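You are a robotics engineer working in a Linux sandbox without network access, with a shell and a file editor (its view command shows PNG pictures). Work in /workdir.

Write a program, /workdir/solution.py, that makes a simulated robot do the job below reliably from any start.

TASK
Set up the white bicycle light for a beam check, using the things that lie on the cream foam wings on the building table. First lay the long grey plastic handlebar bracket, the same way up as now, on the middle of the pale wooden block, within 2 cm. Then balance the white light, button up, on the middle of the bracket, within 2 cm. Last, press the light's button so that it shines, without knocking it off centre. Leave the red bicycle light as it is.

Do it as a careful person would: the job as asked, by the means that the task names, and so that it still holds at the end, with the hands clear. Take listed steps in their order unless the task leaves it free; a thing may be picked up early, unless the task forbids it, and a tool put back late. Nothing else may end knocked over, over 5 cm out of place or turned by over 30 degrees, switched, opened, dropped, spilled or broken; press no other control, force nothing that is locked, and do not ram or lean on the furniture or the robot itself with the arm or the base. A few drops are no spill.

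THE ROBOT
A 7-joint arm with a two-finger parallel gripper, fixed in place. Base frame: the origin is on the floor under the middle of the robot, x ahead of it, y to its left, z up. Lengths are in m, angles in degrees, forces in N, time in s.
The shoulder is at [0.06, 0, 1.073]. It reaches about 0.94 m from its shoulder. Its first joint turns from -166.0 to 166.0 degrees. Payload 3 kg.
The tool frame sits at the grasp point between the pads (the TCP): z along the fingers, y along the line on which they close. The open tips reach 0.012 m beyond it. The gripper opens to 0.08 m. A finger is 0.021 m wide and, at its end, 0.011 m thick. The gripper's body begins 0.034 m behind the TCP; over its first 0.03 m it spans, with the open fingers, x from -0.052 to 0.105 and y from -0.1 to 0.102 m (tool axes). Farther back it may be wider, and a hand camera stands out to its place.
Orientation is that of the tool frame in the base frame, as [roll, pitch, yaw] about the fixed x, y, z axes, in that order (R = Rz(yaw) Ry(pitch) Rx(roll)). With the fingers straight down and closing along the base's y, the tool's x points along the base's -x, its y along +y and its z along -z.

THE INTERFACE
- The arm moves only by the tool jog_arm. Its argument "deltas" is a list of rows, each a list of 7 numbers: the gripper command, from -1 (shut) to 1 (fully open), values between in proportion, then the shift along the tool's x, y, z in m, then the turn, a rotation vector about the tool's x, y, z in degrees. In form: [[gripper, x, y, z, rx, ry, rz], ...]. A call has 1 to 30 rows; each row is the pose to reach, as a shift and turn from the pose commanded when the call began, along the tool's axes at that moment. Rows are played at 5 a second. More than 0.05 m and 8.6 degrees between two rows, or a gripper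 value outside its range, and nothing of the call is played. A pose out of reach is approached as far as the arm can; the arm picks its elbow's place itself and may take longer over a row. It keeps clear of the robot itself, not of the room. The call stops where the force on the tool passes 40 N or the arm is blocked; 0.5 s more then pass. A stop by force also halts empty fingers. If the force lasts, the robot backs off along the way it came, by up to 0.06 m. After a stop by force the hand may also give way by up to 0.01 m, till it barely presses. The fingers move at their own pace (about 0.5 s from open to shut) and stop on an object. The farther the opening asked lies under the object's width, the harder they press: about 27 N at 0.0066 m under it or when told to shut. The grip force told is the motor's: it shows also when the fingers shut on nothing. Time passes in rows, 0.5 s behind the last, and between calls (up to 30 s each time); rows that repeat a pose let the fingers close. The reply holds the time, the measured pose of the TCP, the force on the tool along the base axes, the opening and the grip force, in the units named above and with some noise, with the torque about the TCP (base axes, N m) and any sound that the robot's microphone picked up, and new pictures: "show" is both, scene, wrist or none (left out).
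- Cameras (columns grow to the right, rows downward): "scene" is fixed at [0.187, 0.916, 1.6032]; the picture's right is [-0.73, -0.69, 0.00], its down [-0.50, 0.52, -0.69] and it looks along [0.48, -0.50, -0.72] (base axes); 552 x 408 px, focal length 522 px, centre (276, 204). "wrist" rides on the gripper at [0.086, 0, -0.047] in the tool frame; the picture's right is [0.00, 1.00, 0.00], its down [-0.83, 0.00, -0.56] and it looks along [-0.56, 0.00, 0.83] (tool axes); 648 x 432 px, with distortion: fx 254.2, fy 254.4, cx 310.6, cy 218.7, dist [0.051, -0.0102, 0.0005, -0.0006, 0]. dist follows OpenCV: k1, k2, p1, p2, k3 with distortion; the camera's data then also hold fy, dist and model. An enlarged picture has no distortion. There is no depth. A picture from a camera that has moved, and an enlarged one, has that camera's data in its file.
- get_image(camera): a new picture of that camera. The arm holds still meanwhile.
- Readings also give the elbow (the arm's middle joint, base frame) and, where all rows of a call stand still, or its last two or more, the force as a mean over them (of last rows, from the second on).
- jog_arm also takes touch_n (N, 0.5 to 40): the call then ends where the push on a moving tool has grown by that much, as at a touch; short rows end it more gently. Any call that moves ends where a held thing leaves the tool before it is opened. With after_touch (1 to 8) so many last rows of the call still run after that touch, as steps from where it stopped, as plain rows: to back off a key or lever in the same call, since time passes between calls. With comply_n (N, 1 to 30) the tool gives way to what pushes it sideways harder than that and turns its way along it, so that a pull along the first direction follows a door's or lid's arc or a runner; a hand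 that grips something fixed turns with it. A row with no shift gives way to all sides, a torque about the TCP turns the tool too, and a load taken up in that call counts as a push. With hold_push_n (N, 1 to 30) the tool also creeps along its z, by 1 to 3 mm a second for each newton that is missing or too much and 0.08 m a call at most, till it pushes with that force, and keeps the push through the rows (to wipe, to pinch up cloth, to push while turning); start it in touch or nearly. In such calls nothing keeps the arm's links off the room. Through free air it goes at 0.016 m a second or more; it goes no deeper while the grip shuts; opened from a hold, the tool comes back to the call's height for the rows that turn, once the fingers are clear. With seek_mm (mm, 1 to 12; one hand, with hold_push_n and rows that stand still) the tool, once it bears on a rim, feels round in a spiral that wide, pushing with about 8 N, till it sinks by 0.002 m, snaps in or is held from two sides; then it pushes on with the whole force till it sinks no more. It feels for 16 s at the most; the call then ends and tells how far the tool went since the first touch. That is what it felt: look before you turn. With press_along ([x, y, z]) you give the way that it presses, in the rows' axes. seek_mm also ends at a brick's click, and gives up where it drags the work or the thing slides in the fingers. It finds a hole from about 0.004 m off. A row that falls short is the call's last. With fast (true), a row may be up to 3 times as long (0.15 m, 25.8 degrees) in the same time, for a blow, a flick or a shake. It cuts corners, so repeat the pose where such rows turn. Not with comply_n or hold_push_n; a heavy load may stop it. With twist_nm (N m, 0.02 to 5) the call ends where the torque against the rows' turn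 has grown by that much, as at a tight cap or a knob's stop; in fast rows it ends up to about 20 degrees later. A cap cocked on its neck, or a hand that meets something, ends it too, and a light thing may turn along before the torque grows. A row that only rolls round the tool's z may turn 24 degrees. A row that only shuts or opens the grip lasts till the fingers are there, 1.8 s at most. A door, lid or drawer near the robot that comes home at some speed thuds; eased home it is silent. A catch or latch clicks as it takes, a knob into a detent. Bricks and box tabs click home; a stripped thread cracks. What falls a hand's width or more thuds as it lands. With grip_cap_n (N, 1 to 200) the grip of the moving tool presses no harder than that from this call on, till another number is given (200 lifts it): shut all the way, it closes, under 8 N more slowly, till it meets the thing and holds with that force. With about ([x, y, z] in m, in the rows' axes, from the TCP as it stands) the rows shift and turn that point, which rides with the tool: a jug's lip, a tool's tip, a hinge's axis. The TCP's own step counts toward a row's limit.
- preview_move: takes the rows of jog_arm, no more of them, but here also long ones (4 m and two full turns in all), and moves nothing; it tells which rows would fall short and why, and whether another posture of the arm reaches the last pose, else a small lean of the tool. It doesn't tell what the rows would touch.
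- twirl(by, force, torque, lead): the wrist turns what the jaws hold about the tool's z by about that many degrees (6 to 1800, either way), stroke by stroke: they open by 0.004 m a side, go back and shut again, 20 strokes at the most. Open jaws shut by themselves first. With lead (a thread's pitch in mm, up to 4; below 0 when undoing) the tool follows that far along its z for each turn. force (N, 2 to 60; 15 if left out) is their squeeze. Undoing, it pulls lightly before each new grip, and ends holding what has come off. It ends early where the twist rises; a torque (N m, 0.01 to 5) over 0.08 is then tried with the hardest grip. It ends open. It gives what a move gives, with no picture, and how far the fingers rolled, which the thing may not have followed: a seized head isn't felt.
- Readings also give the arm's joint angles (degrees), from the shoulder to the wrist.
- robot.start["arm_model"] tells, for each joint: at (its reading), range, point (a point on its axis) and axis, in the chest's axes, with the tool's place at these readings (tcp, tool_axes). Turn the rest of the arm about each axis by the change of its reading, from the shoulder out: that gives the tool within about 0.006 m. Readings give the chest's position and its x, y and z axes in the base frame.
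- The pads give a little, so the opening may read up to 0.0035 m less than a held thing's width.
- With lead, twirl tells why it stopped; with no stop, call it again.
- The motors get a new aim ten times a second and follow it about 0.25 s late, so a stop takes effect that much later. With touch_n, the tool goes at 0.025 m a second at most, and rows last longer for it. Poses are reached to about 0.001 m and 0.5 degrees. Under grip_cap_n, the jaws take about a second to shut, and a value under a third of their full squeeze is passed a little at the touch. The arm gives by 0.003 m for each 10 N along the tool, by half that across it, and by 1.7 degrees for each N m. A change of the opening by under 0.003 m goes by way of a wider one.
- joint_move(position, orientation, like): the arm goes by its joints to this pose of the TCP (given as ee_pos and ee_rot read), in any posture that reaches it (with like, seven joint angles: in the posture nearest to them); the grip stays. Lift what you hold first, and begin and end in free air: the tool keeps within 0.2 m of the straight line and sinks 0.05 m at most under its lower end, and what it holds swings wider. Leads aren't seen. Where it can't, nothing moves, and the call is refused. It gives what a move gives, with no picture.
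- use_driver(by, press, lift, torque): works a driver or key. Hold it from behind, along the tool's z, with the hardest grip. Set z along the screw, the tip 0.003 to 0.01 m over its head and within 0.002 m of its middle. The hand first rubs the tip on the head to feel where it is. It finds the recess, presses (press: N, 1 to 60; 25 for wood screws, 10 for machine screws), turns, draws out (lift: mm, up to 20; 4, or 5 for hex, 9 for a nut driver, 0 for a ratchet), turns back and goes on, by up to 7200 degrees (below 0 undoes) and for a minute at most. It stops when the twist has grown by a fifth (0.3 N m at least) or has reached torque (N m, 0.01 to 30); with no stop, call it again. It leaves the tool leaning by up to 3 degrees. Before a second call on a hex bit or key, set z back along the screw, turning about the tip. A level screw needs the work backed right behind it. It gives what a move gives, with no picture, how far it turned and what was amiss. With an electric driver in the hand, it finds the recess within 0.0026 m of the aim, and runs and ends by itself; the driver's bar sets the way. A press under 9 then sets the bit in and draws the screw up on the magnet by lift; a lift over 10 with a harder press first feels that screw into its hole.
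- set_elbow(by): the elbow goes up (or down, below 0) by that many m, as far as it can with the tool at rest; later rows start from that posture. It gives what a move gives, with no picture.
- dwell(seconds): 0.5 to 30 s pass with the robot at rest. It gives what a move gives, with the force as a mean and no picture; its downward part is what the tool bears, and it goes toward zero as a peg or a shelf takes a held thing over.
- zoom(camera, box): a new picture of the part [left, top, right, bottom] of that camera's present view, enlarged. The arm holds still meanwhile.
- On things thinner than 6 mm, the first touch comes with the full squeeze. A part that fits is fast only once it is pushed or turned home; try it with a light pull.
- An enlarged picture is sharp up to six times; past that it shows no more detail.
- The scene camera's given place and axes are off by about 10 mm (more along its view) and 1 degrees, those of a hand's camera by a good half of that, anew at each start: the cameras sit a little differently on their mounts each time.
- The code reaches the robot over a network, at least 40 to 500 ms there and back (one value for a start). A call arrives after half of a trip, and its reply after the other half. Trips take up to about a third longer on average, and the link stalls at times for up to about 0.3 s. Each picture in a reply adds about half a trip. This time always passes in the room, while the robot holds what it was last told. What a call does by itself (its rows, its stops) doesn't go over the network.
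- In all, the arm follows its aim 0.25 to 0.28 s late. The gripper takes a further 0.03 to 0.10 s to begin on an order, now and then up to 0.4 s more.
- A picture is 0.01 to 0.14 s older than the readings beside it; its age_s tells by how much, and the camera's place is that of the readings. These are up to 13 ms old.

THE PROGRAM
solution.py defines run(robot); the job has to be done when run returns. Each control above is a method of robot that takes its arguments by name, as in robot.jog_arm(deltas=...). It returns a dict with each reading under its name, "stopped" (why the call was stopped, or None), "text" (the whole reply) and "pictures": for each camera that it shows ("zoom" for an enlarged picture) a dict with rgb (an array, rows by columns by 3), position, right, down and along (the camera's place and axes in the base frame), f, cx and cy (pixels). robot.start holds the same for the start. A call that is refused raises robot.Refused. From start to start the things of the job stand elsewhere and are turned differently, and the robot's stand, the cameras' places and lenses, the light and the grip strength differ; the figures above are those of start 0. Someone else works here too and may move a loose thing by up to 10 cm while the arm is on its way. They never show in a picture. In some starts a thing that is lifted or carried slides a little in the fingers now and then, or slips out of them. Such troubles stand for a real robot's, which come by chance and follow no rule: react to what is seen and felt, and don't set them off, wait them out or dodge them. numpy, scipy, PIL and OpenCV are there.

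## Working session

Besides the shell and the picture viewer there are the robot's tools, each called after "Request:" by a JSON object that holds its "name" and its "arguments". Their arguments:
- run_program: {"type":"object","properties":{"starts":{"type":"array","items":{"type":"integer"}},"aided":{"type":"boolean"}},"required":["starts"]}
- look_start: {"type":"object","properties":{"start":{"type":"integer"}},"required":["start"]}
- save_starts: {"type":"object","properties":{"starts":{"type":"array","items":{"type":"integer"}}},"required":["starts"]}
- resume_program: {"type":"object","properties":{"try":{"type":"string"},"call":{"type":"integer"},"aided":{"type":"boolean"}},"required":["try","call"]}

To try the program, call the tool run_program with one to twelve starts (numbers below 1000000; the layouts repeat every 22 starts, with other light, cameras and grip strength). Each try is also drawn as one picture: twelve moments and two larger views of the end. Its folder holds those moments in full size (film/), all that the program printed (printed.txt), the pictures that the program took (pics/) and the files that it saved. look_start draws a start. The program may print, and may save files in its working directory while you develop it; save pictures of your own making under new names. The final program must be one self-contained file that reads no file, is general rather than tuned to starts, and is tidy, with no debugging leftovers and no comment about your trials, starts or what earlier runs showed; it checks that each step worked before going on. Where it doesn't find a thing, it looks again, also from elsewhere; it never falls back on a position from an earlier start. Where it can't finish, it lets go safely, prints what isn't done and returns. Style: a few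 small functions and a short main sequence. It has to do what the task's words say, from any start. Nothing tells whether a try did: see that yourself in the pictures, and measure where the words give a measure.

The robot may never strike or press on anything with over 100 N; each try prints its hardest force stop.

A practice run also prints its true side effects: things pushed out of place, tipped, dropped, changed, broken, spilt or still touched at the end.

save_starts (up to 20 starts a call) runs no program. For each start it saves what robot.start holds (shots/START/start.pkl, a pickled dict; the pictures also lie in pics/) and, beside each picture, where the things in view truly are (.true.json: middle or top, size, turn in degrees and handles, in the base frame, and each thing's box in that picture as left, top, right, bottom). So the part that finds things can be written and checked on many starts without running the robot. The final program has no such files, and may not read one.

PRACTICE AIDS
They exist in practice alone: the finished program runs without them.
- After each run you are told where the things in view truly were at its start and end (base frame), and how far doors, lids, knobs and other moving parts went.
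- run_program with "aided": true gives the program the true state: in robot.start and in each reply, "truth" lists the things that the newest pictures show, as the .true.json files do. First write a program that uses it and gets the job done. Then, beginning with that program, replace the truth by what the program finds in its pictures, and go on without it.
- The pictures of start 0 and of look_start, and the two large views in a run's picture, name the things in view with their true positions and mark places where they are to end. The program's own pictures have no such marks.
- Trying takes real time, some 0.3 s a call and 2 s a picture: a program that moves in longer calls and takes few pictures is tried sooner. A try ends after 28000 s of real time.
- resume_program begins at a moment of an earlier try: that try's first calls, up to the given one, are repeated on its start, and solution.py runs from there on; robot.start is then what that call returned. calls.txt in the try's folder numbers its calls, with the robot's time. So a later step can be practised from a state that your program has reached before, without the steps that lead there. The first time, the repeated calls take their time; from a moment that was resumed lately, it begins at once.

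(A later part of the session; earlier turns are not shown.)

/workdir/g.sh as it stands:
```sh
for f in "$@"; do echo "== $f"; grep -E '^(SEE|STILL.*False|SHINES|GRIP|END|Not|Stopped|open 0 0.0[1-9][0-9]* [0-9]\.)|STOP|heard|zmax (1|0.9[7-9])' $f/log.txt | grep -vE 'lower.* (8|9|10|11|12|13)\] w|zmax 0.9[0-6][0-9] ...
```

```bash
cd /workdir; ls; ls runs | tail -8; sh g.sh runs/038*start21* | head -120
```

```text
dev
dev_bak1
dev_bak2
dev_bak3
e.sh
f.sh
fin.sh
final_v1.py
g.sh
m.py
mk.sh
mk_aided.sh
mont.py
pics
runs
shots
solution.py
start0
tab.py
tab2.py
v
037_start13
037_start14
037_start18
037_start19
037_start9
038_start2
038_start21
038_start5
== runs/038_start21
SEE woode 77 [1 4 0] 0;SEE white 90 [-1 2 0] 1;SEE brack 80 [-1 2 2] 0
GRIP [.51 .744 .91 ] az 436 skew -14 turn 180 lean 30 liked 26;END drop bracket .072 ([.687, .466, .913], -153.0, 'TILT', 16);SEE brack 73 [-1 1 -5] -1 tilt 16 | woode 76 [.758 .526 .906] 354 err [-1 3 0] 0
GRIP [.68 .464 .915] az 386 skew 0 turn 180 lean 25 liked 26;take [.68 .464 .915] az 26 ln 25 e [0 -1 3] w .0465 .1 TOUCH ;END drop bracket .060 ([.714, .48, .917], -137.0, 'TILT', 21);SEE brack 70 [1 1 -7] -1 tilt 21 | woode 80 [.76 .528 .906] 352 err [0 3 1] -1
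GRIP [.709 .476 .917] az 416 skew 14 turn 180 lean 25 crowd .31 liked 26;lower [.754 .524 .916] az 32 ln 25 e [0 0 18] w .0275 36.2 TOUCH ;lower [.754 .524 .916] az 32 ln 25 e [0 0 18] w .0275 35.5 TOUCH ;lower [.754 .524 .916] az 32 ln 25 e [0 1 17] w .0274 35.1 TOUCH ;SEE brack 87 [-2 1 2] 1 | woode 79 [.767 .531 .908] 352 err [1 3 3] 0
GRIP [.453 .465 .907] az 256 skew 0 turn 180 lean 25 liked 26;END drop white light .085 ([.736, .436, .906], -133.0, 'TILT', 88);SEE woode 56 [-3 2 1] 0;SEE side (array([.733, .437, .92 ]), 314, 'err [-3 1 -1] 87 tilt 88') [66, 71, 72, 82];tip_back [.731 .438 .93 ] az -46 ln 24 e [1 0 6] w .0 26.8 TOUCH ;SEE white 89 [0 2 0] 1 | woode 53 [.764 .528 .906] 350 err [-2 0 1] -2
GRIP [.73 .441 .909] az 396 skew 0 turn 180 lean 25 liked 26;END drop white light .082 ([.655, .531, .903], -128.0, 'TILT', 92);SEE woode 56 [-3 2 1] 0;SEE side (array([.654, .532, .918]), 142, 'err [-1 1 0] -90 tilt 92') [78, 78, 85, 85];tip_back [.668 .526 .928] az 52 ln 24 e [2 1 5] w .0 27.4 TOUCH ;SEE woode 54 [-4 2 3] -1;SEE side (array([.659, .531, .916]), 142, 'err [2 -2 -2] -90 tilt 69') [59, 61, 65, 78];tip_back [.673 .524 .926] az 52 ln 24 e [-1 -1 5] w .0 27.9 TOUCH ;SEE white 87 [0 2 1] 1 | woode 53 [.765 .531 .906] 354 err [-3 3 1] 1
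GRIP [.654 .529 .905] az 402 skew -14 turn 180 lean 20 crowd .12 liked 26;take [.654 .529 .905] az 42 ln 20 e [-1 1 10] w .0482 .0 TOUCH ;SEE white 89 [0 2 1] 1 | woode 54 [.766 .524 .906] 172 err [-2 -4 1] 179
GRIP [.654 .529 .902] az 402 skew -14 turn 180 lean 0 crowd .12 liked 26;take [.654 .529 .902] az 42 ln 0 e [1 0 16] w .0486 .0 TOUCH ;SEE white 89 [-1 2 1] 1
GRIP [.653 .529 .902] az 416 skew 0 turn 180 lean 0 crowd .39 liked 26;take [.653 .529 .902] az 56 ln 0 e [0 1 16] w .0484 .1 TOUCH ;SEE white 88 [0 2 1] 1 | woode 54 [.766 .532 .906] 354 err [-3 3 1] 1
GRIP [.654 .529 .902] az 402 skew -14 turn 180 lean 0 crowd .12 liked 26;take [.654 .529 .902] az 42 ln 0 e [0 1 1] w .0485 .1 TOUCH ;END drop white light .069 ([.765, .451, .906], 176.0, 'TILT', 87);SEE brack 78 [-2 1 2] 0 | woode 75 [.769 .532 .906] 352 err [-1 2 1] 0;SEE side (array([.763, .453, .918]), 270, 'err [-2 2 -3] 91 tilt 87') [79, 79, 83, 83];tip_back [.766 .468 .928] az 0 ln 24 e [1 1 6] w .0 27.4 TOUCH ;SEE brack 62 [-1 -1 2] 1 | woode 71 [.769 .53 .906] 350 err [-1 0 1] -2;SEE side (array([.762, .454, .918]), 268, 'err [-3 2 -3] 90 tilt 87') [69, 79, 83, 83];tip_back [.766 .469 .928] az -2 ln 24 e [0 1 6] w .0 27.5 TOUCH ;SEE white 87 [-1 2 1] 1 | brack 64 [.77 .545 .924] 212 err [-2 0 0] -1 | woode 70 [.769 .533 .906] 352 err [-1 2 1] 0
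GRIP [.763 .465 .91 ] az 352 skew 0 turn 180 lean 35 crowd 1.00 liked 26;take [.763 .465 .91 ] az -8 ln 35 e [0 1 13] w .0475 .0 TOUCH ;SEE white 89 [-1 2 1] 1 | brack 70 [.771 .544 .926] 214 err [-1 -2 3] 1 | woode 71 [.769 .533 .908] 352 err [-1 1 3] 0
GRIP [.763 .465 .909] az 338 skew -14 turn 180 lean 25 crowd 1.00 liked 26;take [.763 .465 .909] az -22 ln 25 e [1 -1 13] w .0477 .0 TOUCH ;SEE white 88 [0 2 1] 1 | brack 71 [.772 .545 .924] 214 err [-1 -1 1] 1 | woode 72 [.771 .534 .906] 352 err [0 2 1] -1
GRIP [.757 .466 .908] az 352 skew 0 turn 180 lean 15 crowd 1.00 liked 26;take [.757 .466 .908] az -8 ln 15 e [1 -1 13] w .0477 .1 TOUCH ;SEE white 89 [0 2 1] 1 | brack 70 [.772 .544 .926] 214 err [-1 -2 3] 1 | woode 71 [.772 .534 .906] 350 err [1 1 1] -3
GRIP [.764 .465 .908] az 366 skew 14 turn 180 lean 15 crowd 1.00 liked 26;take [.764 .465 .908] az 6 ln 15 e [0 -1 13] w .0477 .0 TOUCH ;SEE white 89 [-1 3 1] 1 | brack 69 [.772 .545 .926] 214 err [-1 -2 3] 1 | woode 72 [.772 .536 .906] 350 err [1 3 1] -3;Stopped: the white light does not stay on the bracket;Not done: the white light is not on the middle of the bracket.;Not done: the white light is not switched on.;
```

```bash
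cd /workdir; cat dev/a_head.py dev/b_motion.py dev/c_see.py
```

```text
"""Lay the bracket on the wooden block, balance the white light on it and switch the light on."""
from collections import namedtuple
from functools import cache, cached_property
from itertools import chain, combinations, product

import cv2
import numpy as np
from scipy.ndimage import maximum_filter1d
from scipy.optimize import least_squares
from scipy.spatial.transform import Rotation

UP = np.array([0.0, 0.0, 1.0])
SHOULDER = np.array([0.06, 0.0, 1.073])
CAMERA = np.array([0.086, 0.0, -0.047])   # hand camera in the tool frame
CAMERA_DOWN = 34                          # the lean at which that camera looks straight down
WING_Z = 0.89                             # rough height of the wings; true heights are measured
TRAVEL_Z = 1.0                            # the hand passes over everything on the wings here
UPRIGHT_FIRST = sorted(range(-14, 41, 2), key=abs)   # the leans for fingertip work
SURVEY = ((25, 0.6, 0, 16), (0, 0.57, -80, 30), (-25, 0.6, 0, 16),   # (swing, reach, turn, lean)
          (-28, 0.71, 0, 42), (-9, 0.72, 0, 42), (9, 0.72, 0, 42), (28, 0.71, 0, 42))

# A Spot is the middle of a thing's top, the heading of its length, and raised points around it.
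Spot = namedtuple("Spot", "pos yaw around", defaults=[np.zeros((0, 3))])
# A Grip is a hand pose, the width gripped, how far the thing's middle lies ahead of the TCP,
# and the thing's heading from the hand's.
Grip = namedtuple("Grip", "pos az lean width ahead turn")

# A Thing's look from above is painted on the wing's colour as patches, in mm: (x, y, half length,
# half width, squareness, colour). It rests on the wing or at one of its other levels. Grips and
# ends are places for the fingers: (distance along it, width, dislike).
Thing = namedtuple("Thing", "name length width height strap levels tone patches grips ends")
WING = (222, 212, 188)
BLOCK = Thing("wooden block", 0.16, 0.09, 0.018, 0, (0,), 1, (
    (0, 0, 80, 45, 30, (218, 193, 142)), (0, -35, 80, 8, 30, (202, 153, 90)),
    (0, 27, 80, 6, 30, (202, 154, 95)), (0, 9, 13, 13, 2, (184, 147, 90))), (), ())
BRACKET = Thing("bracket", 0.085, 0.036, 0.019, 0, (0, 0.018), 0, (
    (4, 0, 30, 14, 30, (121, 115, 116)), (-24.5, 0, 17.5, 17.5, 2, (150, 138, 140)),
    (-27, -8.5, 4, 1, 30, (50, 44, 44)), (35.5, 0, 5.5, 15.5, 8, (44, 39, 36))),
    ((0.007, 0.028, 0), (-0.0245, 0.036, 2)), ((0.036, 0.032, 0), (-0.0245, 0.036, 0)))
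LIGHT = Thing("white light", 0.05, 0.031, 0.017, 0.06, (0, 0.018, 0.04), 0, (
    (33, -4.5, 12, 2, 8, (95, 84, 68)), (33, 9, 12, 2, 8, (95, 84, 68)),
    (0, 0, 24.5, 15, 4, (215, 207, 207)), (3, 0, 13, 9, 2, (75, 66, 64)),
    (3, 0, 11.7, 7.7, 2, (215, 207, 207)), (3, 0, 9.5, 6, 2, (167, 157, 157)),
    (-17, 0, 2.3, 4.5, 8, (95, 86, 88))),
    ((0, 0.03, 0), (-0.007, 0.03, 0.5), (0.007, 0.03, 0.5)), ())
# The light on either of its sides, with its button to the left (1) or right (-1) of its length.
TIPPED = {side: Thing("white light on its side", 0.05, 0.02, 0.031, 0, (0, 0.018), 0, (
    (0, 0, 24.5, 8.2, 8, (215, 207, 207)), (7.5, -3.5 * side, 7.3, 3.6, 6, (115, 98, 84))), (), ())
    for side in (1, -1)}
BUTTON, LENS = 0.003, -0.0265             # along the light, from its middle


class Unfinished(Exception):
    """The job cannot go on."""


# ---------------------------------------------------------------- arm
# An attitude of the hand is (az, lean): the heading of its camera side, and how far the fingers
# point that way from straight down. The fingers always close along a level line.

def heading(angle):
    return np.array([np.cos(np.radians(angle)), np.sin(np.radians(angle)), 0.0])


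def bearing(pos):
    return np.degrees(np.arctan2(pos[1] - SHOULDER[1], pos[0] - SHOULDER[0]))


def radius(pos):
    return np.hypot(*(pos - SHOULDER)[:2])


def level_gap(a, b):
    return np.hypot(*(a - b)[:2])


def wrap(angle, low=-180.0):
    return (angle - low) % 360 + low


def attitude(az, lean):
    return Rotation.from_euler("xyz", [180, -lean, az], degrees=True)


def reachable(pos, az, lean):
    """Whether the arm is long enough for this pose and its last joint turns far enough."""
    axis = attitude(az, lean).apply(UP)
    wrist = pos - 0.207 * axis - SHOULDER
    along = wrist @ axis
    stretch = np.hypot(along, np.linalg.norm(wrist - along * axis) - 0.088)
    return stretch < 0.7145 and not 22 < wrap(az - bearing(pos)) < 80


def tip_drop(lean):
    """How far the fingertips reach below the TCP."""
    return 0.013 * np.cos(np.radians(lean)) + 0.0105 * abs(np.sin(np.radians(lean)))


def posture(model, pos, az, lean):
    """Joint angles for a pose, with the elbow up and every joint off its stops."""
    joints = list(zip(np.array(model["point"]) + UP * SHOULDER[2], np.array(model["axis"])))
    tool = Rotation.from_matrix(np.transpose(model["tool_axes"]))

    def miss(angles):
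        tcp, turn = np.array(model["tcp"]) + UP * SHOULDER[2], tool
        for (point, axis), change in list(zip(joints, angles - model["at"]))[::-1]:
            step = Rotation.from_rotvec(axis * change, degrees=True)
            tcp, turn = point + step.apply(tcp - point), step * turn
        twist = (turn * attitude(az, lean).inv()).as_rotvec(degrees=True)
        return [*(tcp - pos) * 1000, *twist, angles[2] / 100]

    low, high = np.transpose(model["range"]) + [[4], [-4]]
    low[3] = 27
    seed = [bearing(pos), 25, 0, 95, 0, 60 - lean, wrap(bearing(pos) - az - 180, -230)]
    return least_squares(miss, np.clip(seed, low + 1, high - 1), bounds=(low, high), max_nfev=40).x


def line(start, goal, step=0.03):
    """Poses (x, y, z, az, lean) from start to goal, turning the way that the last joint allows."""
    start, goal = np.array(start, float), np.array(goal, float)
    twists = [wrap(pose[3] - bearing(pose[:3]), -309) for pose in (start, goal)]
    goal[3] = start[3] + twists[1] - twists[0] + wrap(bearing(goal[:3]) - bearing(start[:3]))
    span = goal - start
    count = int(max(np.linalg.norm(span[:3]) / step, np.hypot(*span[3:]) / 7.5)) + 1
    return list(np.linspace(start, goal, count + 1)[1:])


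def overhead(pos, height):
    """The point at this height over pos; drawn in far out, where reach ends and furniture stands."""
    inward = np.clip(radius(pos) - 0.72, 0, height - pos[2])
    return pos + UP * (height - pos[2]) - heading(bearing(pos)) * inward


class Hand:
    """The robot's hand, moved in the base frame."""

    def __init__(self, robot):
        self.robot, self.reply, self.opening = robot, robot.start, 0.08
        self.mount = np.zeros(6)   # error of the hand camera: shift and turn in its own axes
        self.views = []            # the first pictures, from which that error is found
        self.dropped = False       # whether the thing last held slipped out

    pos = property(lambda self: np.array(self.reply["ee_pos"]))
    az = property(lambda self: self.reply["ee_rot"][2])
    lean = property(lambda self: -self.reply["ee_rot"][1])
    pose = property(lambda self: np.array([*self.pos, self.az, self.lean]))
    width = property(lambda self: self.reply["grip_width"])
    holding = property(lambda self: self.opening == 0 and self.width > 0.01)

    def offsets(self, poses):
        """The shifts and turns, in the tool's own axes, that lead to the poses."""
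        back = Rotation.from_euler("xyz", self.reply["ee_rot"], degrees=True).inv()
        return np.array([[*back.apply(pose[:3] - self.pos),
                          *(back * attitude(*pose[3:])).as_rotvec(degrees=True)] for pose in poses])

    def jog(self, offsets, **options):
        rows = np.insert(offsets, 0, self.opening / 0.04 - 1, axis=1)
        self.reply = self.robot.jog_arm(deltas=rows.tolist(), **options)

    def follow(self, path, **options):
        """Pass through the poses; True if nothing stopped the hand."""
        path = [*path, path[-1]]
        for first in range(0, len(path), 30):
            part, held = path[first:first + 30], self.holding
            lead_in = self.offsets(part)[0]
            if np.linalg.norm(lead_in[3:]) > 8.5:   # a stop has left the hand askew
                self.jog(np.linspace(0, lead_in, 12), **options)
            self.jog(self.offsets(part), **options)
            if held:
                self.dropped = not self.holding
            if self.reply["stopped"] or np.linalg.norm(self.pos - part[-1][:3]) > 0.012:
                return False
        return True

    def move(self, pos, step=0.03, **options):
        return self.follow(line(self.pose, [*pos, self.az, self.lean], step), **options)

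    def feel(self, pos, force=4.0, step=0.005):
        """Go slowly to pos; True if the hand got there without touching anything."""
        return self.move(pos, step, touch_n=force)

    def open_to(self, opening):
        self.opening = opening
        self.jog(np.zeros((3, 6)))

    def travel(self, pos, az, lean):
        """Rise towards the robot, cross over the things and come down to pos from the same side."""
        height = max(TRAVEL_Z, pos[2])
        if self.pos[2] < height - 0.015:
            self.move(overhead(self.pos, height))
        over = overhead(pos, height)
        like = posture(self.robot.start["arm_model"], over, az, lean)
        try:
            self.reply = self.robot.joint_move(position=over.tolist(), like=like.tolist(),
                                               orientation=[180, float(-lean), float(wrap(az))])
        except self.robot.Refused:
            self.follow(line(self.pose, [*over, az, lean]))
        return level_gap(self.pos, over) < 0.03 and self.follow(line(self.pose, [*pos, az, lean]))


# ---------------------------------------------------------------- pictures

def tones(rgb):
    """Brightness, warmth and greenness, in a form that exposure and colour cast only shift."""
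    red, green, blue = np.moveaxis(np.log(np.float32(rgb) + 40), -1, 0)
    return np.dstack([(red + green + blue) / 3, 1.5 * (red - blue), 1.5 * (2 * green - red - blue)])


class View:
    """A picture from the hand camera, with the fingers and what they hold masked out."""

    def __init__(self, hand, picture):
        self.hand, self.picture, self.tones = hand, picture, tones(picture["rgb"])
        self.lens = np.array([[picture["f"], 0, picture["cx"]],
                              [0, picture.get("fy", picture["f"]), picture["cy"]], [0, 0, 1]])
        self.dist = np.array(picture.get("dist", np.zeros(5)), float)
        hulls = [[(x, side * (hand.width / 2 + y), z) for x in (-0.013, 0.013) for y, z in
                  ((-0.002, 0.014), (0.014, 0.014), (0.034, -0.03), (-0.002, -0.03))] for side in (-1, 1)]
        if hand.holding:
            hulls.append(list(product((-0.045, 0.045), (-0.018, 0.018), (-0.006, 0.014))))
        self.hulls = [hand.pos + attitude(hand.az, hand.lean).apply(hull) for hull in hulls]

    eye = property(lambda self: self.camera(self.hand.mount)[0])
    clear = cached_property(lambda self: self.mask(7))

    def mask(self, margin):
        """One at the pixels that show the room, zero at and near those that show the hand."""
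        clear = np.ones(self.tones.shape[:2], np.float32)
        for hull in self.hulls:
            cv2.fillConvexPoly(clear, cv2.convexHull(np.int32(self.project(hull))), 0)
        clear[-20:] = 0
        return cv2.erode(clear, np.ones((margin, margin)))

    def camera(self, mount):
        """The camera's place and its axes (rows), corrected for how it sits on its mount."""
        axes = np.array([self.picture[name] for name in ("right", "down", "along")])
        return (self.picture["position"] + mount[:3] @ axes,
                Rotation.from_rotvec(mount[3:]).as_matrix() @ axes)

    def project(self, points):
        eye, axes = self.camera(self.hand.mount)
        local = (points - eye) @ axes.T
        flat = np.clip(local[..., :2] / np.maximum(local[..., 2:], 1e-3), -2, 2)
        square = np.sum(flat ** 2, -1, keepdims=True)
        flat *= 1 + self.dist[0] * square + self.dist[1] * square ** 2
        return np.float32(flat * np.diag(self.lens)[:2] + self.lens[:2, 2])

    def sample(self, points):
        """The tones at a grid of points in space, and which of the points are in sight."""
        pixels = self.project(points)
        seen = np.uint8(cv2.remap(self.clear, pixels, None, cv2.INTER_LINEAR) > 0.99)
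        return (cv2.remap(self.tones, pixels, None, cv2.INTER_LINEAR, borderMode=cv2.BORDER_REPLICATE),
                cv2.erode(seen, np.ones((3, 3))) > 0)

    @cached_property
    def features(self):
        """Sight lines, in the camera's axes, to distinct points, and codes to recognise them by."""
        sift = cv2.SIFT_create(1500, contrastThreshold=0.015)
        keys, codes = sift.detectAndCompute(self.picture["rgb"], np.uint8(self.mask(45)))
        if len(keys) < 2:
            return np.zeros((2, 3)), np.zeros((2, 128), np.float32)
        flat = cv2.undistortPoints(np.array([key.pt for key in keys]), self.lens, self.dist)[:, 0]
        return np.c_[flat, np.ones(len(flat))], codes


def look(hand):
    return View(hand, hand.robot.get_image(camera="wrist")["pictures"]["wrist"])


def look_from(hand, eye, az, lean=CAMERA_DOWN):
    """Take a picture with the camera at eye; far out, the hand feels its way there."""
    pos = eye - attitude(az, lean).apply(CAMERA)
    beyond = max(0, radius(eye) - 0.8)
    hand.travel(pos - heading(bearing(eye)) * beyond, az, lean)
    if beyond:
        hand.feel(pos, 8, step=0.02)
    return look(hand)


def calibrate(hand, views):
    """Find how the camera sits on its mount: all sight lines to one point must meet."""
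    if len(hand.views) >= 13:
        return
    hand.views += views
    pairs = []
    for one, two in combinations(hand.views, 2):
        (rays1, codes1), (rays2, codes2) = one.features, two.features
        good = [best for best, second in cv2.BFMatcher().knnMatch(codes1, codes2, k=2)
                if best.distance < 0.75 * second.distance]
        pairs.append((one, rays1[[m.queryIdx for m in good]], two, rays2[[m.trainIdx for m in good]]))

    def misses(mount):
        for one, rays1, two, rays2 in pairs:
            (eye1, axes1), (eye2, axes2) = one.camera(mount), two.camera(mount)
            normal1, normal2 = np.cross(eye2 - eye1, rays1 @ axes1), np.cross(eye2 - eye1, rays2 @ axes2)
            scale = np.sqrt(np.sum(normal1 ** 2 + normal2 ** 2, 1) + 1e-6)
            yield np.sum(normal1 * (rays2 @ axes2), 1) / scale

    spread = np.repeat([0.01, 0.02], 3)
    for noise in (0.015, 0.005, 0.002):
        fit = least_squares(lambda x: np.concatenate([*misses(x * spread), x * noise]) / noise,
                            hand.mount / spread, loss="cauchy", max_nfev=25)
        hand.mount = fit.x * spread


# ---------------------------------------------------------------- finding things

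def grid(centre, half, pitch):
    """A level square of points around centre; columns run along x, rows along y."""
    steps = np.arange(-round(half / pitch), round(half / pitch) + 1) * pitch
    return centre + np.dstack([*np.meshgrid(steps, steps), np.zeros((len(steps),) * 2)])


def within(points, thing, spot, margin=0.0):
    """Which points lie over the thing's footprint, widened by margin."""
    along, across = ((points - spot.pos) @ heading(spot.yaw + turn) for turn in (0, 90))
    return (abs(along) < thing.length / 2 + margin) & (abs(across) < thing.width / 2 + margin)


def edges(image):
    """The direction of the edge at each pixel, whichever side is the darker; zero where it is plain."""
    image = cv2.GaussianBlur(image, None, 0.7)
    dx, dy = (cv2.Sobel(image, cv2.CV_32F, *order, scale=1 / 8) for order in ((1, 0), (0, 1)))
    strength = np.sum(dx * dx + dy * dy, -1) + 0.02 ** 2
    return np.dstack([np.sum(dx * dx - dy * dy, -1), np.sum(2 * dx * dy, -1)]) / strength[..., None]


@cache
def portrait(thing, yaw, pitch):
    """The thing as seen from above at this heading: its tones, its edges and its inner part."""
    fine = cv2.resize(grid(np.zeros(3), thing.length * 0.65, pitch) * 1000, None, fx=3, fy=3)
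    x, y = fine @ heading(yaw), fine @ heading(yaw + 90)
    rgb = np.zeros_like(fine) + WING
    for middle_x, middle_y, half_x, half_y, power, colour in thing.patches:
        rgb[abs((x - middle_x) / half_x) ** power + abs((y - middle_y) / half_y) ** power < 1] = colour
    image = tones(cv2.resize(rgb, None, fx=1 / 3, fy=1 / 3, interpolation=cv2.INTER_AREA))
    inner = cv2.erode(np.uint8(np.any(rgb != WING, -1)), np.ones((9, 9)))[1::3, 1::3] > 0
    return image, edges(image), inner


def outline_match(field, bare, outline):
    """What share of an outline's uncovered edges is present, for each place it may take."""
    power = np.sum(outline ** 2, -1)
    expected = power.sum() if bare.all() else cv2.matchTemplate(np.float32(bare), power, cv2.TM_CCORR)
    return cv2.matchTemplate(field, outline, cv2.TM_CCORR) / np.maximum(expected, 0.45 * power.sum())


def match(view, thing, centre, half, pitch, yaws, cover=(), count=1):
    """The best few places for the thing in a level square, as (likeness up to 1, Spot)."""
    size = len(portrait(thing, 0, pitch)[0])
    points = grid(centre, half + size // 2 * pitch, pitch)
    image, seen = view.sample(points)
    bare = np.ones_like(seen)
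    for other, spot in cover:
        bare &= ~within(points, other, spot, 0.003)
    usable = seen & (cv2.erode(np.uint8(bare), np.ones((3, 3))) > 0)
    field = edges(image) * usable[..., None]
    votes = np.array([outline_match(field, bare, portrait(thing, yaw % 360, pitch)[1]) for yaw in yaws])
    found = []
    for _ in range(count):
        turn, row, column = np.unravel_index(votes.argmax(), votes.shape)
        window = np.s_[row:row + size, column:column + size]
        model, _, inner = portrait(thing, yaws[turn] % 360, pitch)
        outline = votes.max()
        shown, painted = (tone[inner & usable[window]][:, thing.tone] for tone in (image[window], model))
        pattern = 0
        if len(shown) > inner.sum() / 5:
            pattern = 2 * np.cov(shown, painted)[0, 1] / (shown.var() + painted.var() + 1e-6)
        found.append((min(outline, pattern + 0.25), Spot(points[window][size // 2, size // 2], yaws[turn])))
        alike = abs(wrap(np.array(yaws) - yaws[turn])) < 90
        votes[alike, max(row - 6, 0):row + 7, max(column - 6, 0):column + 7] = 0
    return found


def likest(matches):
    return max(matches, key=lambda found: found[0])


def refine(view, thing, spot, half, cover=()):
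    """The closest match near a spot, as (likeness, Spot)."""
    yaws = range(spot.yaw - 10, spot.yaw + 11, 2)
    return match(view, thing, spot.pos, half, thing.width / 45, yaws, cover)[0]


def relief(views, centre):
    """Points around centre on which the views agree; they lie on the edges and marks of things."""
    eye = views[0].eye
    rays = (grid(np.array([*centre[:2], WING_Z]), 0.18, 0.0014) - eye) / (WING_Z - eye[2])
    heights, scores = WING_Z + np.arange(-0.024, 0.07, 0.002), []
    for height in heights:
        samples = [view.sample(eye + rays * (height - eye[2])) for view in views]
        marks = [((image - cv2.blur(image, (7, 7)))[..., 0] * seen, seen) for image, seen in samples]
        shared = sum(2 * a * b for (a, _), (b, _) in combinations(marks, 2))
        energy = sum(a * a * b_seen + b * b * a_seen for (a, a_seen), (b, b_seen) in combinations(marks, 2))
        scores.append(cv2.blur(shared, (7, 7)) / (cv2.blur(energy, (7, 7)) + 3e-4))
    best, height = np.max(scores, 0), heights[np.argmax(scores, 0)]
    rival = np.max(scores, 0, where=abs(heights[:, None, None] - height) > 0.007, initial=0)
    sure = (best > 0.7) & (best > rival + 0.2) & (height < heights[-3])
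    sure = cv2.erode(np.uint8(sure), np.ones((3, 3))) > 0
    return (eye + rays * (height[..., None] - eye[2]))[::2, ::2][sure[::2, ::2]]


def guesses(view, thing, centre, cover=()):
    """Rough matches near centre, at each of the levels on which the thing may rest."""
    tops = [np.array([*centre[:2], WING_Z + level + thing.height]) for level in thing.levels]
    return [found for top in tops
            for found in match(view, thing, top, 0.13, thing.width / 22, range(0, 360, 8), cover, 8)]


def locate(view, points, thing, spot, cover=()):
    """The close match for a guess, at the height that the relief's points give: (likeness, Spot)."""
    own = within(points, thing, spot, -0.002)
    for other, place in cover:
        own &= ~within(points, other, place, 0.005)
    if own.sum() < 5:
        return 0, spot
    ray = spot.pos - view.eye
    pos = view.eye + ray * (np.median(points[own, 2]) - view.eye[2]) / ray[2]
    return refine(view, thing, Spot(pos, spot.yaw), thing.width / 6, cover)


def recognise(view, points, centre):
    """The Spots of the things that a close view shows near centre, the uppermost things first."""
    spots = {}
    for thing in (LIGHT, BRACKET, BLOCK):
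        _, guess = likest(guesses(view, thing, centre, spots.items()))
        score, spot = locate(view, points, thing, guess, spots.items())
        if score > 0.52:
            spots[thing] = spot
    ground = min((spot.pos[2] - thing.height for thing, spot in spots.items()), default=0)
    raised = points[points[:, 2] > ground + 0.012]
    return {thing: spot._replace(around=raised) for thing, spot in spots.items()}


def on_its_side(views, points, centre):
    """The Spot of the light, headed the way its button faces, if it lies on its side near centre."""
    found = [(0.58, None)]
    for view, (side, thing) in product(views, TIPPED.items()):
        usual = np.median(view.tones, (0, 1))
        for _, guess in guesses(view, thing, centre):
            score, spot = locate(view, points, thing, guess)
            plain, _ = view.sample(grid(spot.pos - heading(spot.yaw) * 0.012, 0.004, 0.001))
            bright, warm, green = np.median(plain, (0, 1)) - usual
            if bright > -0.45 and warm + green < -0.1:
                found.append((score, spot._replace(yaw=spot.yaw + 90 * side)))
    return likest(found)[1]


def inspect(hand, thing, pos):
    """Look at pos from straight above and from the sides; those views and the relief they show."""
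    out = bearing(pos)
    eye = SHOULDER + heading(out) * np.clip(radius(pos) - 0.015, 0.51, 0.885)
    eye[2] = pos[2] + 0.15 + thing.length / 4
    views, top = [look_from(hand, eye, out)], hand.pos
    for side in (-150, 150) if radius(eye) > 0.75 else (-130, 0, 130):
        hand.move(top + heading(out + side) * 0.06)
        views.append(look(hand))
    calibrate(hand, views)
    return views, relief(views, pos)


def survey(hand, shift=0):
    """Overlapping pictures from high up, around the place that the scene camera watches."""
    scene = hand.robot.start["pictures"]["scene"]
    distance = (WING_Z - scene["position"][2]) / scene["along"][2]
    aim = shift + bearing(scene["position"] + scene["along"] * distance)
    if not hand.holding:
        hand.open_to(0)
    views = [look_from(hand, SHOULDER + heading(aim + swing) * reach + UP * 0.13, aim + swing + turn, lean)
             for swing, reach, turn, lean in SURVEY]
    calibrate(hand, views)
    return views


def sightings(views, thing):
    """Places that look like the thing in the views that have them in sight, the likeliest first."""
    rated, pitch = [], thing.width / 20
    for view in views:
        below = np.array([*view.eye[:2], WING_Z + thing.height])
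        for _, spot in match(view, thing, below, 0.27, pitch, range(0, 360, 10), count=8):
            yaws = range(spot.yaw - 10, spot.yaw + 11, 5)
            scores = [match(other, thing, spot.pos, 0.012, pitch, yaws)[0][0]
                      for other in views if level_gap(other.eye, spot.pos) < 0.29
                      and other.sample(grid(spot.pos, thing.width / 2, 0.005))[1].all()]
            if scores and radius(spot.pos) < 1:
                rated.append((np.mean(scores + [max(scores)]), spot.pos))
    places = []
    for score, pos in sorted(rated, key=lambda entry: -entry[0]):
        if score > 0.4 and all(level_gap(pos, place) > 0.05 for place in places):
            places.append(pos)
    return places[:3]


def still_there(hand, thing, spot):
    """Whether the part of the thing's outline that is in sight lies where it did."""
    pitch = thing.width / 30
    outline = portrait(thing, spot.yaw % 360, pitch)[1]
    image, seen = look(hand).sample(grid(spot.pos, len(outline) // 2 * pitch + 0.005, pitch))
    return outline_match(edges(image) * seen[..., None], seen, outline).max() > 0.28


def glow(hand, spot):
    """How bright it is in blue along the light's lens, against its body, in an enlarged view from
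    above and a little in front."""
    eye = spot.pos + heading(spot.yaw) * (LENS - 0.04) + UP * 0.14
    eye -= heading(bearing(eye)) * max(0, radius(eye) - 0.925)
    hand.open_to(0.08)
    middle = np.clip(look_from(hand, eye, bearing(eye)).project(spot.pos), 80, (565, 350))
    box = np.int32([*middle - 80, *middle + 80]).tolist()
    view = View(hand, hand.robot.zoom(camera="wrist", box=box)["pictures"]["zoom"])
    _, spot = refine(view, LIGHT, spot, 0.008)
    axes = np.array([heading(spot.yaw), heading(spot.yaw + 90), UP])
    lens = spot.pos + grid(np.array([LENS, 0, -0.006]), 0.006, 0.00025)[8:-8] @ axes
    blue = np.median(view.sample(lens)[0] @ [1, -1 / 3, 0], 0)
    return np.maximum(blue[:30] - np.median(blue[-12:]), -0.2)
```

```bash
cd /workdir; cat dev/d_job.py; cat dev/x6.py; cat fin.sh mk.sh g.sh
```

```text
# ---------------------------------------------------------------- handling

def first_in_reach(pos, headings, leans=UPRIGHT_FIRST):
    """The first (az, lean) in which the hand reaches the air over pos."""
    attitudes = (pair for pair in product(headings, leans) if reachable(pos + UP * 0.056, *pair))
    return next(attitudes, (bearing(pos), 40))


def poking(pos, az, lean):
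    """Where the TCP is when the lowest edge of the closed fingers is at pos."""
    edge = 0.012 * np.sin(np.radians(lean)) - 0.009 * np.cos(np.radians(lean)) * np.clip(lean / 8, -1, 1)
    return pos + UP * tip_drop(lean) - heading(az) * edge


def tip_back(hand, spot):
    """Roll the light from its side on to its underside, with the edge of the fingertips on top of it."""
    face, turns = heading(spot.yaw), sorted(range(-135, 181, 45), key=abs)
    az, lean = first_in_reach(spot.pos, [spot.yaw + turn for turn in turns], (24, 18, 32))
    pos = poking(spot.pos, az, lean) - face * (0.006 + 0.009 * abs(face @ heading(az + 90)))
    hand.open_to(0)
    if hand.travel(pos + UP * 0.014, az, lean) and not hand.feel(pos - UP * 0.006, 2, step=0.002):
        pivot = hand.pos - UP * (LIGHT.width + 0.0015)
        arc = [pivot + LIGHT.width * (UP * np.cos(turn) - face * np.sin(turn))
               for turn in np.radians(range(0, 55, 5))]
        hand.follow([np.array([*point, az, lean]) for point in arc], touch_n=15)
    hand.move(hand.pos + UP * 0.03, step=0.015)


def find(hand, thing, known, hints):
    """Look closely for the thing at the hints, then all around; note what is seen in known."""
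    wider = (pos for shift in (-12, 12) for pos in sightings(survey(hand, shift), thing))
    for pos in chain(hints, wider):
        for _ in range(4):
            views, points = inspect(hand, thing, pos)
            spots = recognise(views[0], points, pos)
            known.update({other: spot for other, spot in spots.items() if level_gap(spot.pos, pos) < 0.045})
            if thing in spots:
                if known.get(thing) is spots[thing]:
                    return
                pos = spots[thing].pos
            elif thing is LIGHT and (tipped := on_its_side(views, points, pos)):
                tip_back(hand, tipped)
                pos = tipped.pos + UP * (LIGHT.height - LIGHT.width)
            else:
                break
    raise Unfinished(f"the {thing.name} is not to be seen the right way up")


def opening_for(width, skew):
    return width + 0.018 + 0.0006 * max(0, abs(skew) - 14)


def crowding(grip, opening, points):
    """How surely (0 to 1) the open hand would meet raised points on its way down to the grip."""
    x, y, z = attitude(grip.az, grip.lean).inv().apply(points - grip.pos).T
    fingers = (abs(x) < 0.012) & (z < 0.01) & (abs(abs(y) - opening / 2 - 0.005) < 0.01 - 0.2 * z)
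    body = ((abs(x) < 0.032) & (abs(y) < 0.103)) | ((abs(x - 0.025) < 0.085) & (abs(y) < 0.03))
    return 1 - np.exp(-np.sum(fingers | (body & (z < -0.024 - 0.35 * abs(x)))) / 8)


def plan_grip(thing, spot, places, widest_skew, liked_lean, failed):
    """The best (Grip, opening) in reach, or None: clear of other things, square on, leaning as
    liked, with the strap behind, and unlike the grips that failed."""
    near = spot.around[np.linalg.norm(spot.around - spot.pos, axis=1) < 0.15]
    near, ranked = near[~within(near, thing, spot, 0.006)], []
    for (along, width, cost), turn, skew, lean, aside in product(
            places, (0, 180), range(-widest_skew, widest_skew + 1, 7), range(-15, 40, 5), (0, -0.004, 0.004)):
        az, opening = spot.yaw + turn + skew, opening_for(width, skew)
        pos = (spot.pos + heading(spot.yaw) * along + heading(az + 90) * aside
               + UP * (tip_drop(lean) + 0.002 - thing.height))
        if not reachable(pos + UP * 0.03, az, lean):
            continue
        grip = Grip(pos, az, lean, width, along if turn else -along, turn)
        cost += 8 * crowding(grip, opening, near) + (skew / 16) ** 2 + 200 * abs(aside)
        cost += max(0, liked_lean - lean) / 8 + abs(lean) / 40 + 2.5 * bool(thing.strap and not turn)
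        cost += abs(wrap(az - bearing(pos), -309)) / 250
        cost += 30 * max(0, radius(pos + attitude(az, lean).apply([0.11, 0, -0.065])) - 0.88)
        for old in failed:
            if level_gap(old.pos, pos) < 0.02:
                cost += abs(lean) / 8 + 3 * (abs(wrap(2 * (az - old.az))) < 20 and abs(lean - old.lean) < 18)
        ranked.append((cost, grip, opening))
    return min(ranked, key=lambda entry: entry[0])[1:] if ranked else None


def take(hand, grip, points):
    """Pass over the raised points to the grip, feel down and close the fingers; True if it holds."""
    tallest = points[np.hypot(*(points - hand.pos).T[:2]) < 0.06, 2].max(initial=0)
    if hand.feel(grip.pos + UP * np.clip(tallest + 0.022 - grip.pos[2], 0.028, 0.055), step=0.02):
        hand.feel(grip.pos)
    if np.linalg.norm(hand.pos - grip.pos) < 0.007:
        hand.open_to(0)
        if abs(hand.width - grip.width) < 0.005:
            return True
    let_go(hand)
    return False


def let_go(hand):
    """Let a held thing settle between barely open fingers, then open them and rise."""
    if hand.holding:
        hand.open_to(hand.width + 0.005)
        hand.open_to(min(hand.width + 0.014, 0.08))
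    hand.move(hand.pos + UP * 0.03, step=0.015)


def forget(thing, known):
    """Drop the raised points that belong to a thing, now that it is held."""
    for other, spot in known.items():
        known[other] = spot._replace(around=spot.around[~within(spot.around, thing, known[thing], 0.008)])


def low_route(stops, step, thing, grip, raised, strap):
    """Poses through the stops, just high enough for the held thing to pass over the raised points.
    Its strap hangs down this far along it, and has to clear the points that it comes nearer to."""
    def seen_from(pose):
        middle = pose[:3] + heading(pose[3]) * grip.ahead
        along, across = ((raised - middle) @ heading(pose[3] + grip.turn + turn) for turn in (0, 90))
        return along, across, np.hypot(along - np.clip(along, 0, thing.length / 2 + strap), across)

    path = np.array([stops[0], *chain(*(line(*leg, step) for leg in zip(stops, stops[1:])))])
    at_rest, beneath = seen_from(np.array([*grip.pos, grip.az]))[2], raised[:, 2] < grip.pos[2] - 0.01
    margin, heights = np.clip(at_rest - 0.003, 0.01 * beneath, 0.025), []
    for pose in path:
        along, across, gap = seen_from(pose)
        under = (gap < margin) | ((abs(across) < 0.033) & (abs(along) < thing.length / 2 + 0.015))
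        droop = np.clip(1.6 * (along - thing.length / 2), 0, strap) * (gap < margin)
        sag = thing.length / 2 * np.sin(np.radians(abs(pose[4] - grip.lean)))
        obstacle = np.sort(np.where(under, raised[:, 2] + droop, 0))[-4]
        heights.append(max(grip.pos[2] + 0.028, obstacle + sag + 0.03))
    rows = np.arange(len(path))
    path[:, 2] = [np.max(heights - 0.02 * np.maximum(abs(rows - row) - 1, 0)) for row in rows]
    return path


def hazard(hand, path):
    """How ill advised a route is: long, high, beside the dark floor or out of the arm's reach."""
    below = path[:, None, :3] * [1, 1, 0] + [heading(turn) * 0.07 + UP * WING_Z for turn in range(0, 360, 45)]
    images, seen = map(np.array, zip(*(view.sample(below) for view in hand.views)))
    dark = np.sum(seen & (images[..., 0] < 4.9), 0) / (seen.sum(0) + 0.1)
    beyond = sum(not reachable(pose[:3], *pose[3:]) for pose in path)
    return np.sum((path[:, 2] - WING_Z) ** 2 * (1 + 6 * dark.mean(1))) + 0.02 * beyond


def carry(hand, thing, grip, goal, known, strap, step=0.03):
    """Take the held thing low over the wings to the goal (x, y, z, az, lean), turning it where its
    strap has room; True if it is still held."""
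    raised = [spot.around for spot in known.values()]
    for other in known.keys() - {thing}:
        top = grid(known[other].pos, 0.1, 0.005)
        raised.append(top[within(top, other, known[other])])
    places = grid(hand.pos, 0.12, 0.04).reshape(-1, 3) if strap else []
    halts = [[]] + [[[*pos, hand.az, hand.lean], [*pos, *goal[3:]]] for pos in places]
    routes = [low_route([hand.pose, *halt, goal], step, thing, grip, np.concatenate(raised), strap)
              for halt in halts]
    path = min(routes, key=lambda route: hazard(hand, route))
    hand.follow([*line(hand.pose, path[0]), *path[1:]])
    return hand.holding


def lower(hand, pos, slack):
    """Lower the held thing until it rests, with the TCP no more than slack over pos."""
    if hand.pos[2] > pos[2] + slack + 0.02:
        hand.move(pos + UP * (slack + 0.01), step=0.015)
    for force, extra in ((2.5, 0), (3.5, 0), (5.0, 0.008)):
        if not hand.holding or hand.feel(pos - UP * 0.008, force, step=0.004):
            return False
        if hand.pos[2] < pos[2] + slack + extra:
            return True
    return False


def set_down(hand):
    """Lower whatever is still held until it rests, and let it go."""
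    if hand.holding:
        hand.feel(np.array([*hand.pos[:2], WING_Z]), 3, step=0.004)
        let_go(hand)


def plan_release(grip, base, spot):
    """The hand pose that puts the held thing's middle on that of base, leaning as nearly as it was
    gripped. The bracket is laid pointing away from the robot, and the light along the bracket."""
    headings = [bearing(spot.pos) - 5] if base is BLOCK else range(spot.yaw, spot.yaw + 360, 30)
    ranked = []
    for az, lean in product(headings, range(-15, 41)):
        pos = spot.pos - heading(az) * grip.ahead + UP * (tip_drop(grip.lean) + 0.002)
        if all(reachable(pos + UP * 0.06 - heading(az) * short, az, lean) for short in (0, 0.11)):
            askew = abs(wrap(2 * (az - spot.yaw))) / 2 + abs(wrap(az - bearing(pos))) / 10
            ranked.append((abs(lean - grip.lean) + askew, pos, az, lean))
    if not ranked:
        raise Unfinished(f"the {base.name} is out of reach")
    return min(ranked, key=lambda entry: entry[0])[1:]


def put(hand, thing, grip, base, known):
    """Bring the held thing in over the middle of base and set it down there; else put it back."""
    def bring(short, strap, step=0.03):
        goal = [*(pos - heading(az) * short), az, lean]
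        return hand.holding and carry(hand, thing, grip, goal, known, strap, step)

    trailing, leading = (thing.strap, 0) if grip.turn else (0, thing.strap)
    for attempt in range(3):
        spot = known[base]
        pos, az, lean = plan_release(grip, base, spot)
        slack = 0.009 + thing.length / 2 * np.sin(np.radians(abs(lean - grip.lean)))
        if trailing:
            bring(0.11, trailing)
        ready = bring(0.055, leading) and (attempt or still_there(hand, base, spot))
        if ready and bring(0, leading, step=0.005) and lower(hand, pos, slack):
            return let_go(hand)
        if not hand.holding:
            return
        find(hand, base, known, [spot.pos])
        if base is BRACKET and not centred(known, BRACKET, BLOCK, 0.016):
            break
    carry(hand, thing, grip, [*grip.pos, grip.az, grip.lean], known, thing.strap)
    set_down(hand)


def draw_in(hand):
    """Pull a thing that is held by its end away from the edge of reach, and let it go."""
    out = bearing(hand.pos)
    turn = np.clip(wrap(2 * (out - hand.az)) / 2, -15, 15)
    goal = hand.pos + UP * 0.006 - heading(out) * 0.06
    hand.follow(line(hand.pose, [*goal, hand.az + turn, hand.lean], 0.012))
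    set_down(hand)


def turn_round(hand, thing, grip, goal, known):
    """Lay a thing that is held strap first down short of the goal, with its strap towards the robot."""
    pos = goal + (grip.pos - goal) * 0.17 / level_gap(grip.pos, goal)
    carry(hand, thing, grip, [*pos, bearing(pos) + 180, grip.lean], known, thing.strap)
    set_down(hand)


def transfer(hand, thing, base, known, failed):
    """One try at moving the thing to the middle of base, and a look at where it then lies."""
    spot = known[thing]
    _, liked = first_in_reach(known[base].pos + UP * 0.02, [bearing(known[base].pos)])
    firm = plan_grip(thing, spot, thing.grips, 21, liked, failed)
    plan = firm or plan_grip(thing, spot, thing.ends, 35, 0, failed)
    if not plan:
        raise Unfinished(f"the {thing.name} is out of reach")
    grip, opening = plan
    hand.open_to(opening)
    hand.travel(overhead(grip.pos, grip.pos[2] + 0.055), grip.az, grip.lean)
    seen = still_there(hand, thing, spot) or any(level_gap(old.pos, grip.pos) < 0.02 for old in failed)
    if not (seen and take(hand, grip, spot.around)):
        failed.append(grip)
        return find(hand, thing, known, [spot.pos])
    forget(thing, known)
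    if not firm:
        draw_in(hand)
    elif thing.strap and not grip.turn and level_gap(grip.pos, known[base].pos) > 0.15:
        turn_round(hand, thing, grip, known[base].pos, known)
    else:
        put(hand, thing, grip, base, known)
    last = hand.pos + heading(hand.az) * grip.ahead
    last[2] = known[base].pos[2] + thing.height if level_gap(last, known[base].pos) < 0.08 else spot.pos[2]
    find(hand, thing, known, [last, spot.pos])


def press(hand, spot, force):
    """Press the light's button straight down, with the lowest edge of the closed fingers."""
    button = spot.pos + heading(spot.yaw) * BUTTON + UP * 0.002
    headings = sorted(range(spot.yaw, spot.yaw + 360, 45),
                      key=lambda az: abs(wrap(az - bearing(button))) + 90 * bool((az - spot.yaw) % 180))
    az, lean = first_in_reach(button, headings)
    pos = poking(button, az, lean)
    hand.open_to(0)
    if hand.travel(pos + UP * 0.012, az, lean):
        down = line(hand.pose, [*(pos - UP * 0.009), az, lean], 0.001)
        back = line(down[-1], [*(pos + UP * 0.02), az, lean], 0.015)
        hand.follow([*down, *back], touch_n=force, after_touch=3)


# ---------------------------------------------------------------- the job

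def centred(known, thing, base, tolerance):
    """Whether the thing was last seen resting on the middle of base."""
    if thing not in known or base not in known:
        return False
    offset = known[thing].pos - known[base].pos
    return np.hypot(*offset[:2]) < tolerance and abs(offset[2] - thing.height) < 0.009


def stack(hand, thing, base, known, tolerance=0.009):
    """Move the thing until it has been set down, and is seen to lie, on the middle of base."""
    failed = []
    for attempt in range(10):
        if centred(known, thing, base, tolerance if attempt < 3 else 0.016) and not hand.dropped:
            return
        if (base is BRACKET and not centred(known, BRACKET, BLOCK, 0.016)
                and not within(known[LIGHT].pos, BRACKET, known[BRACKET], 0.015)):
            stack(hand, BRACKET, BLOCK, known)
        transfer(hand, thing, base, known, failed)
    raise Unfinished(f"the {thing.name} does not stay on the {base.name}")


def switch_on(hand, known):
    """Press the button until the lens is seen to light up with the light still on the middle."""
    for force in (2.5, 2.5, 3, 4, 8, 3, 4, 8):
        spot = known[LIGHT]
        before = glow(hand, spot)
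        press(hand, spot, force)
        lit = np.max(glow(hand, spot) - maximum_filter1d(before, 11)) > 0.125
        find(hand, LIGHT, known, [spot.pos])
        if lit and centred(known, LIGHT, BRACKET, 0.014):
            return True
        stack(hand, LIGHT, BRACKET, known, 0.014)
    return False


def report(known, shining):
    """Print whatever part of the job is not done."""
    for thing, base in ((BRACKET, BLOCK), (LIGHT, BRACKET)):
        if not centred(known, thing, base, 0.018):
            print(f"Not done: the {thing.name} is not on the middle of the {base.name}.")
    if not shining:
        print("Not done: the white light is not switched on.")


def run(robot):
    hand, known, shining = Hand(robot), {}, False
    try:
        views = survey(hand)
        for thing in (BLOCK, LIGHT, BRACKET):
            find(hand, thing, known, sightings(views, thing))
        stack(hand, BRACKET, BLOCK, known)
        stack(hand, LIGHT, BRACKET, known)
        shining = switch_on(hand, known)
    except (Unfinished, robot.Refused) as reason:
        print("Stopped:", reason)
    set_down(hand)
    hand.move(overhead(hand.pos, TRAVEL_Z + 0.08))
    report(known, shining)

_carry = carry; _left = {}
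def carry(hand, thing, grip, goal, known, strap, step=0.03):
    rng = np.random.default_rng(int(hand.reply['clock'] * 10))
    if step == 0.005 and _left.setdefault(thing, 2 if thing is BRACKET else 3):
        _left[thing] -= 1
        short = rng.uniform(0.06, 0.11) if thing is BRACKET else rng.uniform(0.028, 0.1)
        pos = np.array(goal[:3]) - heading(goal[3]) * short + heading(goal[3] + 90) * rng.uniform(-0.008, 0.008)
        _carry(hand, thing, grip, [*pos, *goal[3:]], known, strap, 0.01)
        hand.open_to(0.05); hand.dropped = True
        t = {x['name']: x for x in hand.robot.get_image(camera='scene')['truth'] + hand.robot.get_image(camera='wrist')['truth']}.get(_N[thing.name][0])
        print('END drop', thing.name, '%.3f' % short, t and (t['centre'], t['yaw'], 'TILT', t['tilt']))
        return False
    return _carry(hand, thing, grip, goal, known, strap, step)
cd /workdir; cat dev/a_head.py dev/b_motion.py dev/c_see.py dev/d_job.py > solution.py; python3 -c "import solution"; awk 'length>110{print FNR": "length}' solution.py; wc -l solution.py
cd /workdir; cat dev/a_head.py dev/b_motion.py dev/c_see.py dev/d_job.py dev/z_log.py > solution.py; python3 -c "import ast;ast.parse(open('solution.py').read())"
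for f in "$@"; do echo "== $f"; grep -E '^(SEE|STILL.*False|SHINES|GRIP|END|Not|Stopped|open 0 0.0[1-9][0-9]* [0-9]\.)|STOP|heard|zmax (1|0.9[7-9])' $f/log.txt | grep -vE 'lower.* (8|9|10|11|12|13)\] w|zmax 0.9[0-6][0-9] rows ([1-9]|13) $' | sed -E 's/  */ /g; s/STOP.*on the tool chan[a-z]*/TOUCH/; s/\[ /[/g; s/\b0\././g; s/ tilt [0-5]\b//g; s/ \| \([a-z]* [0-9/-]*\)//g; s/ crowd .00//; s/^go [0-9.]* //; s/^press.*heard: //; s/ ahead [-.0-9]*//; s/^(SEE [a-z]* [0-9]*) \[[^]]*\] -?[0-9]* err/\1/' | cut -c1-130 | tr '\n' ';' | sed 's/;GRIP/\nGRIP/g'; echo; done
```

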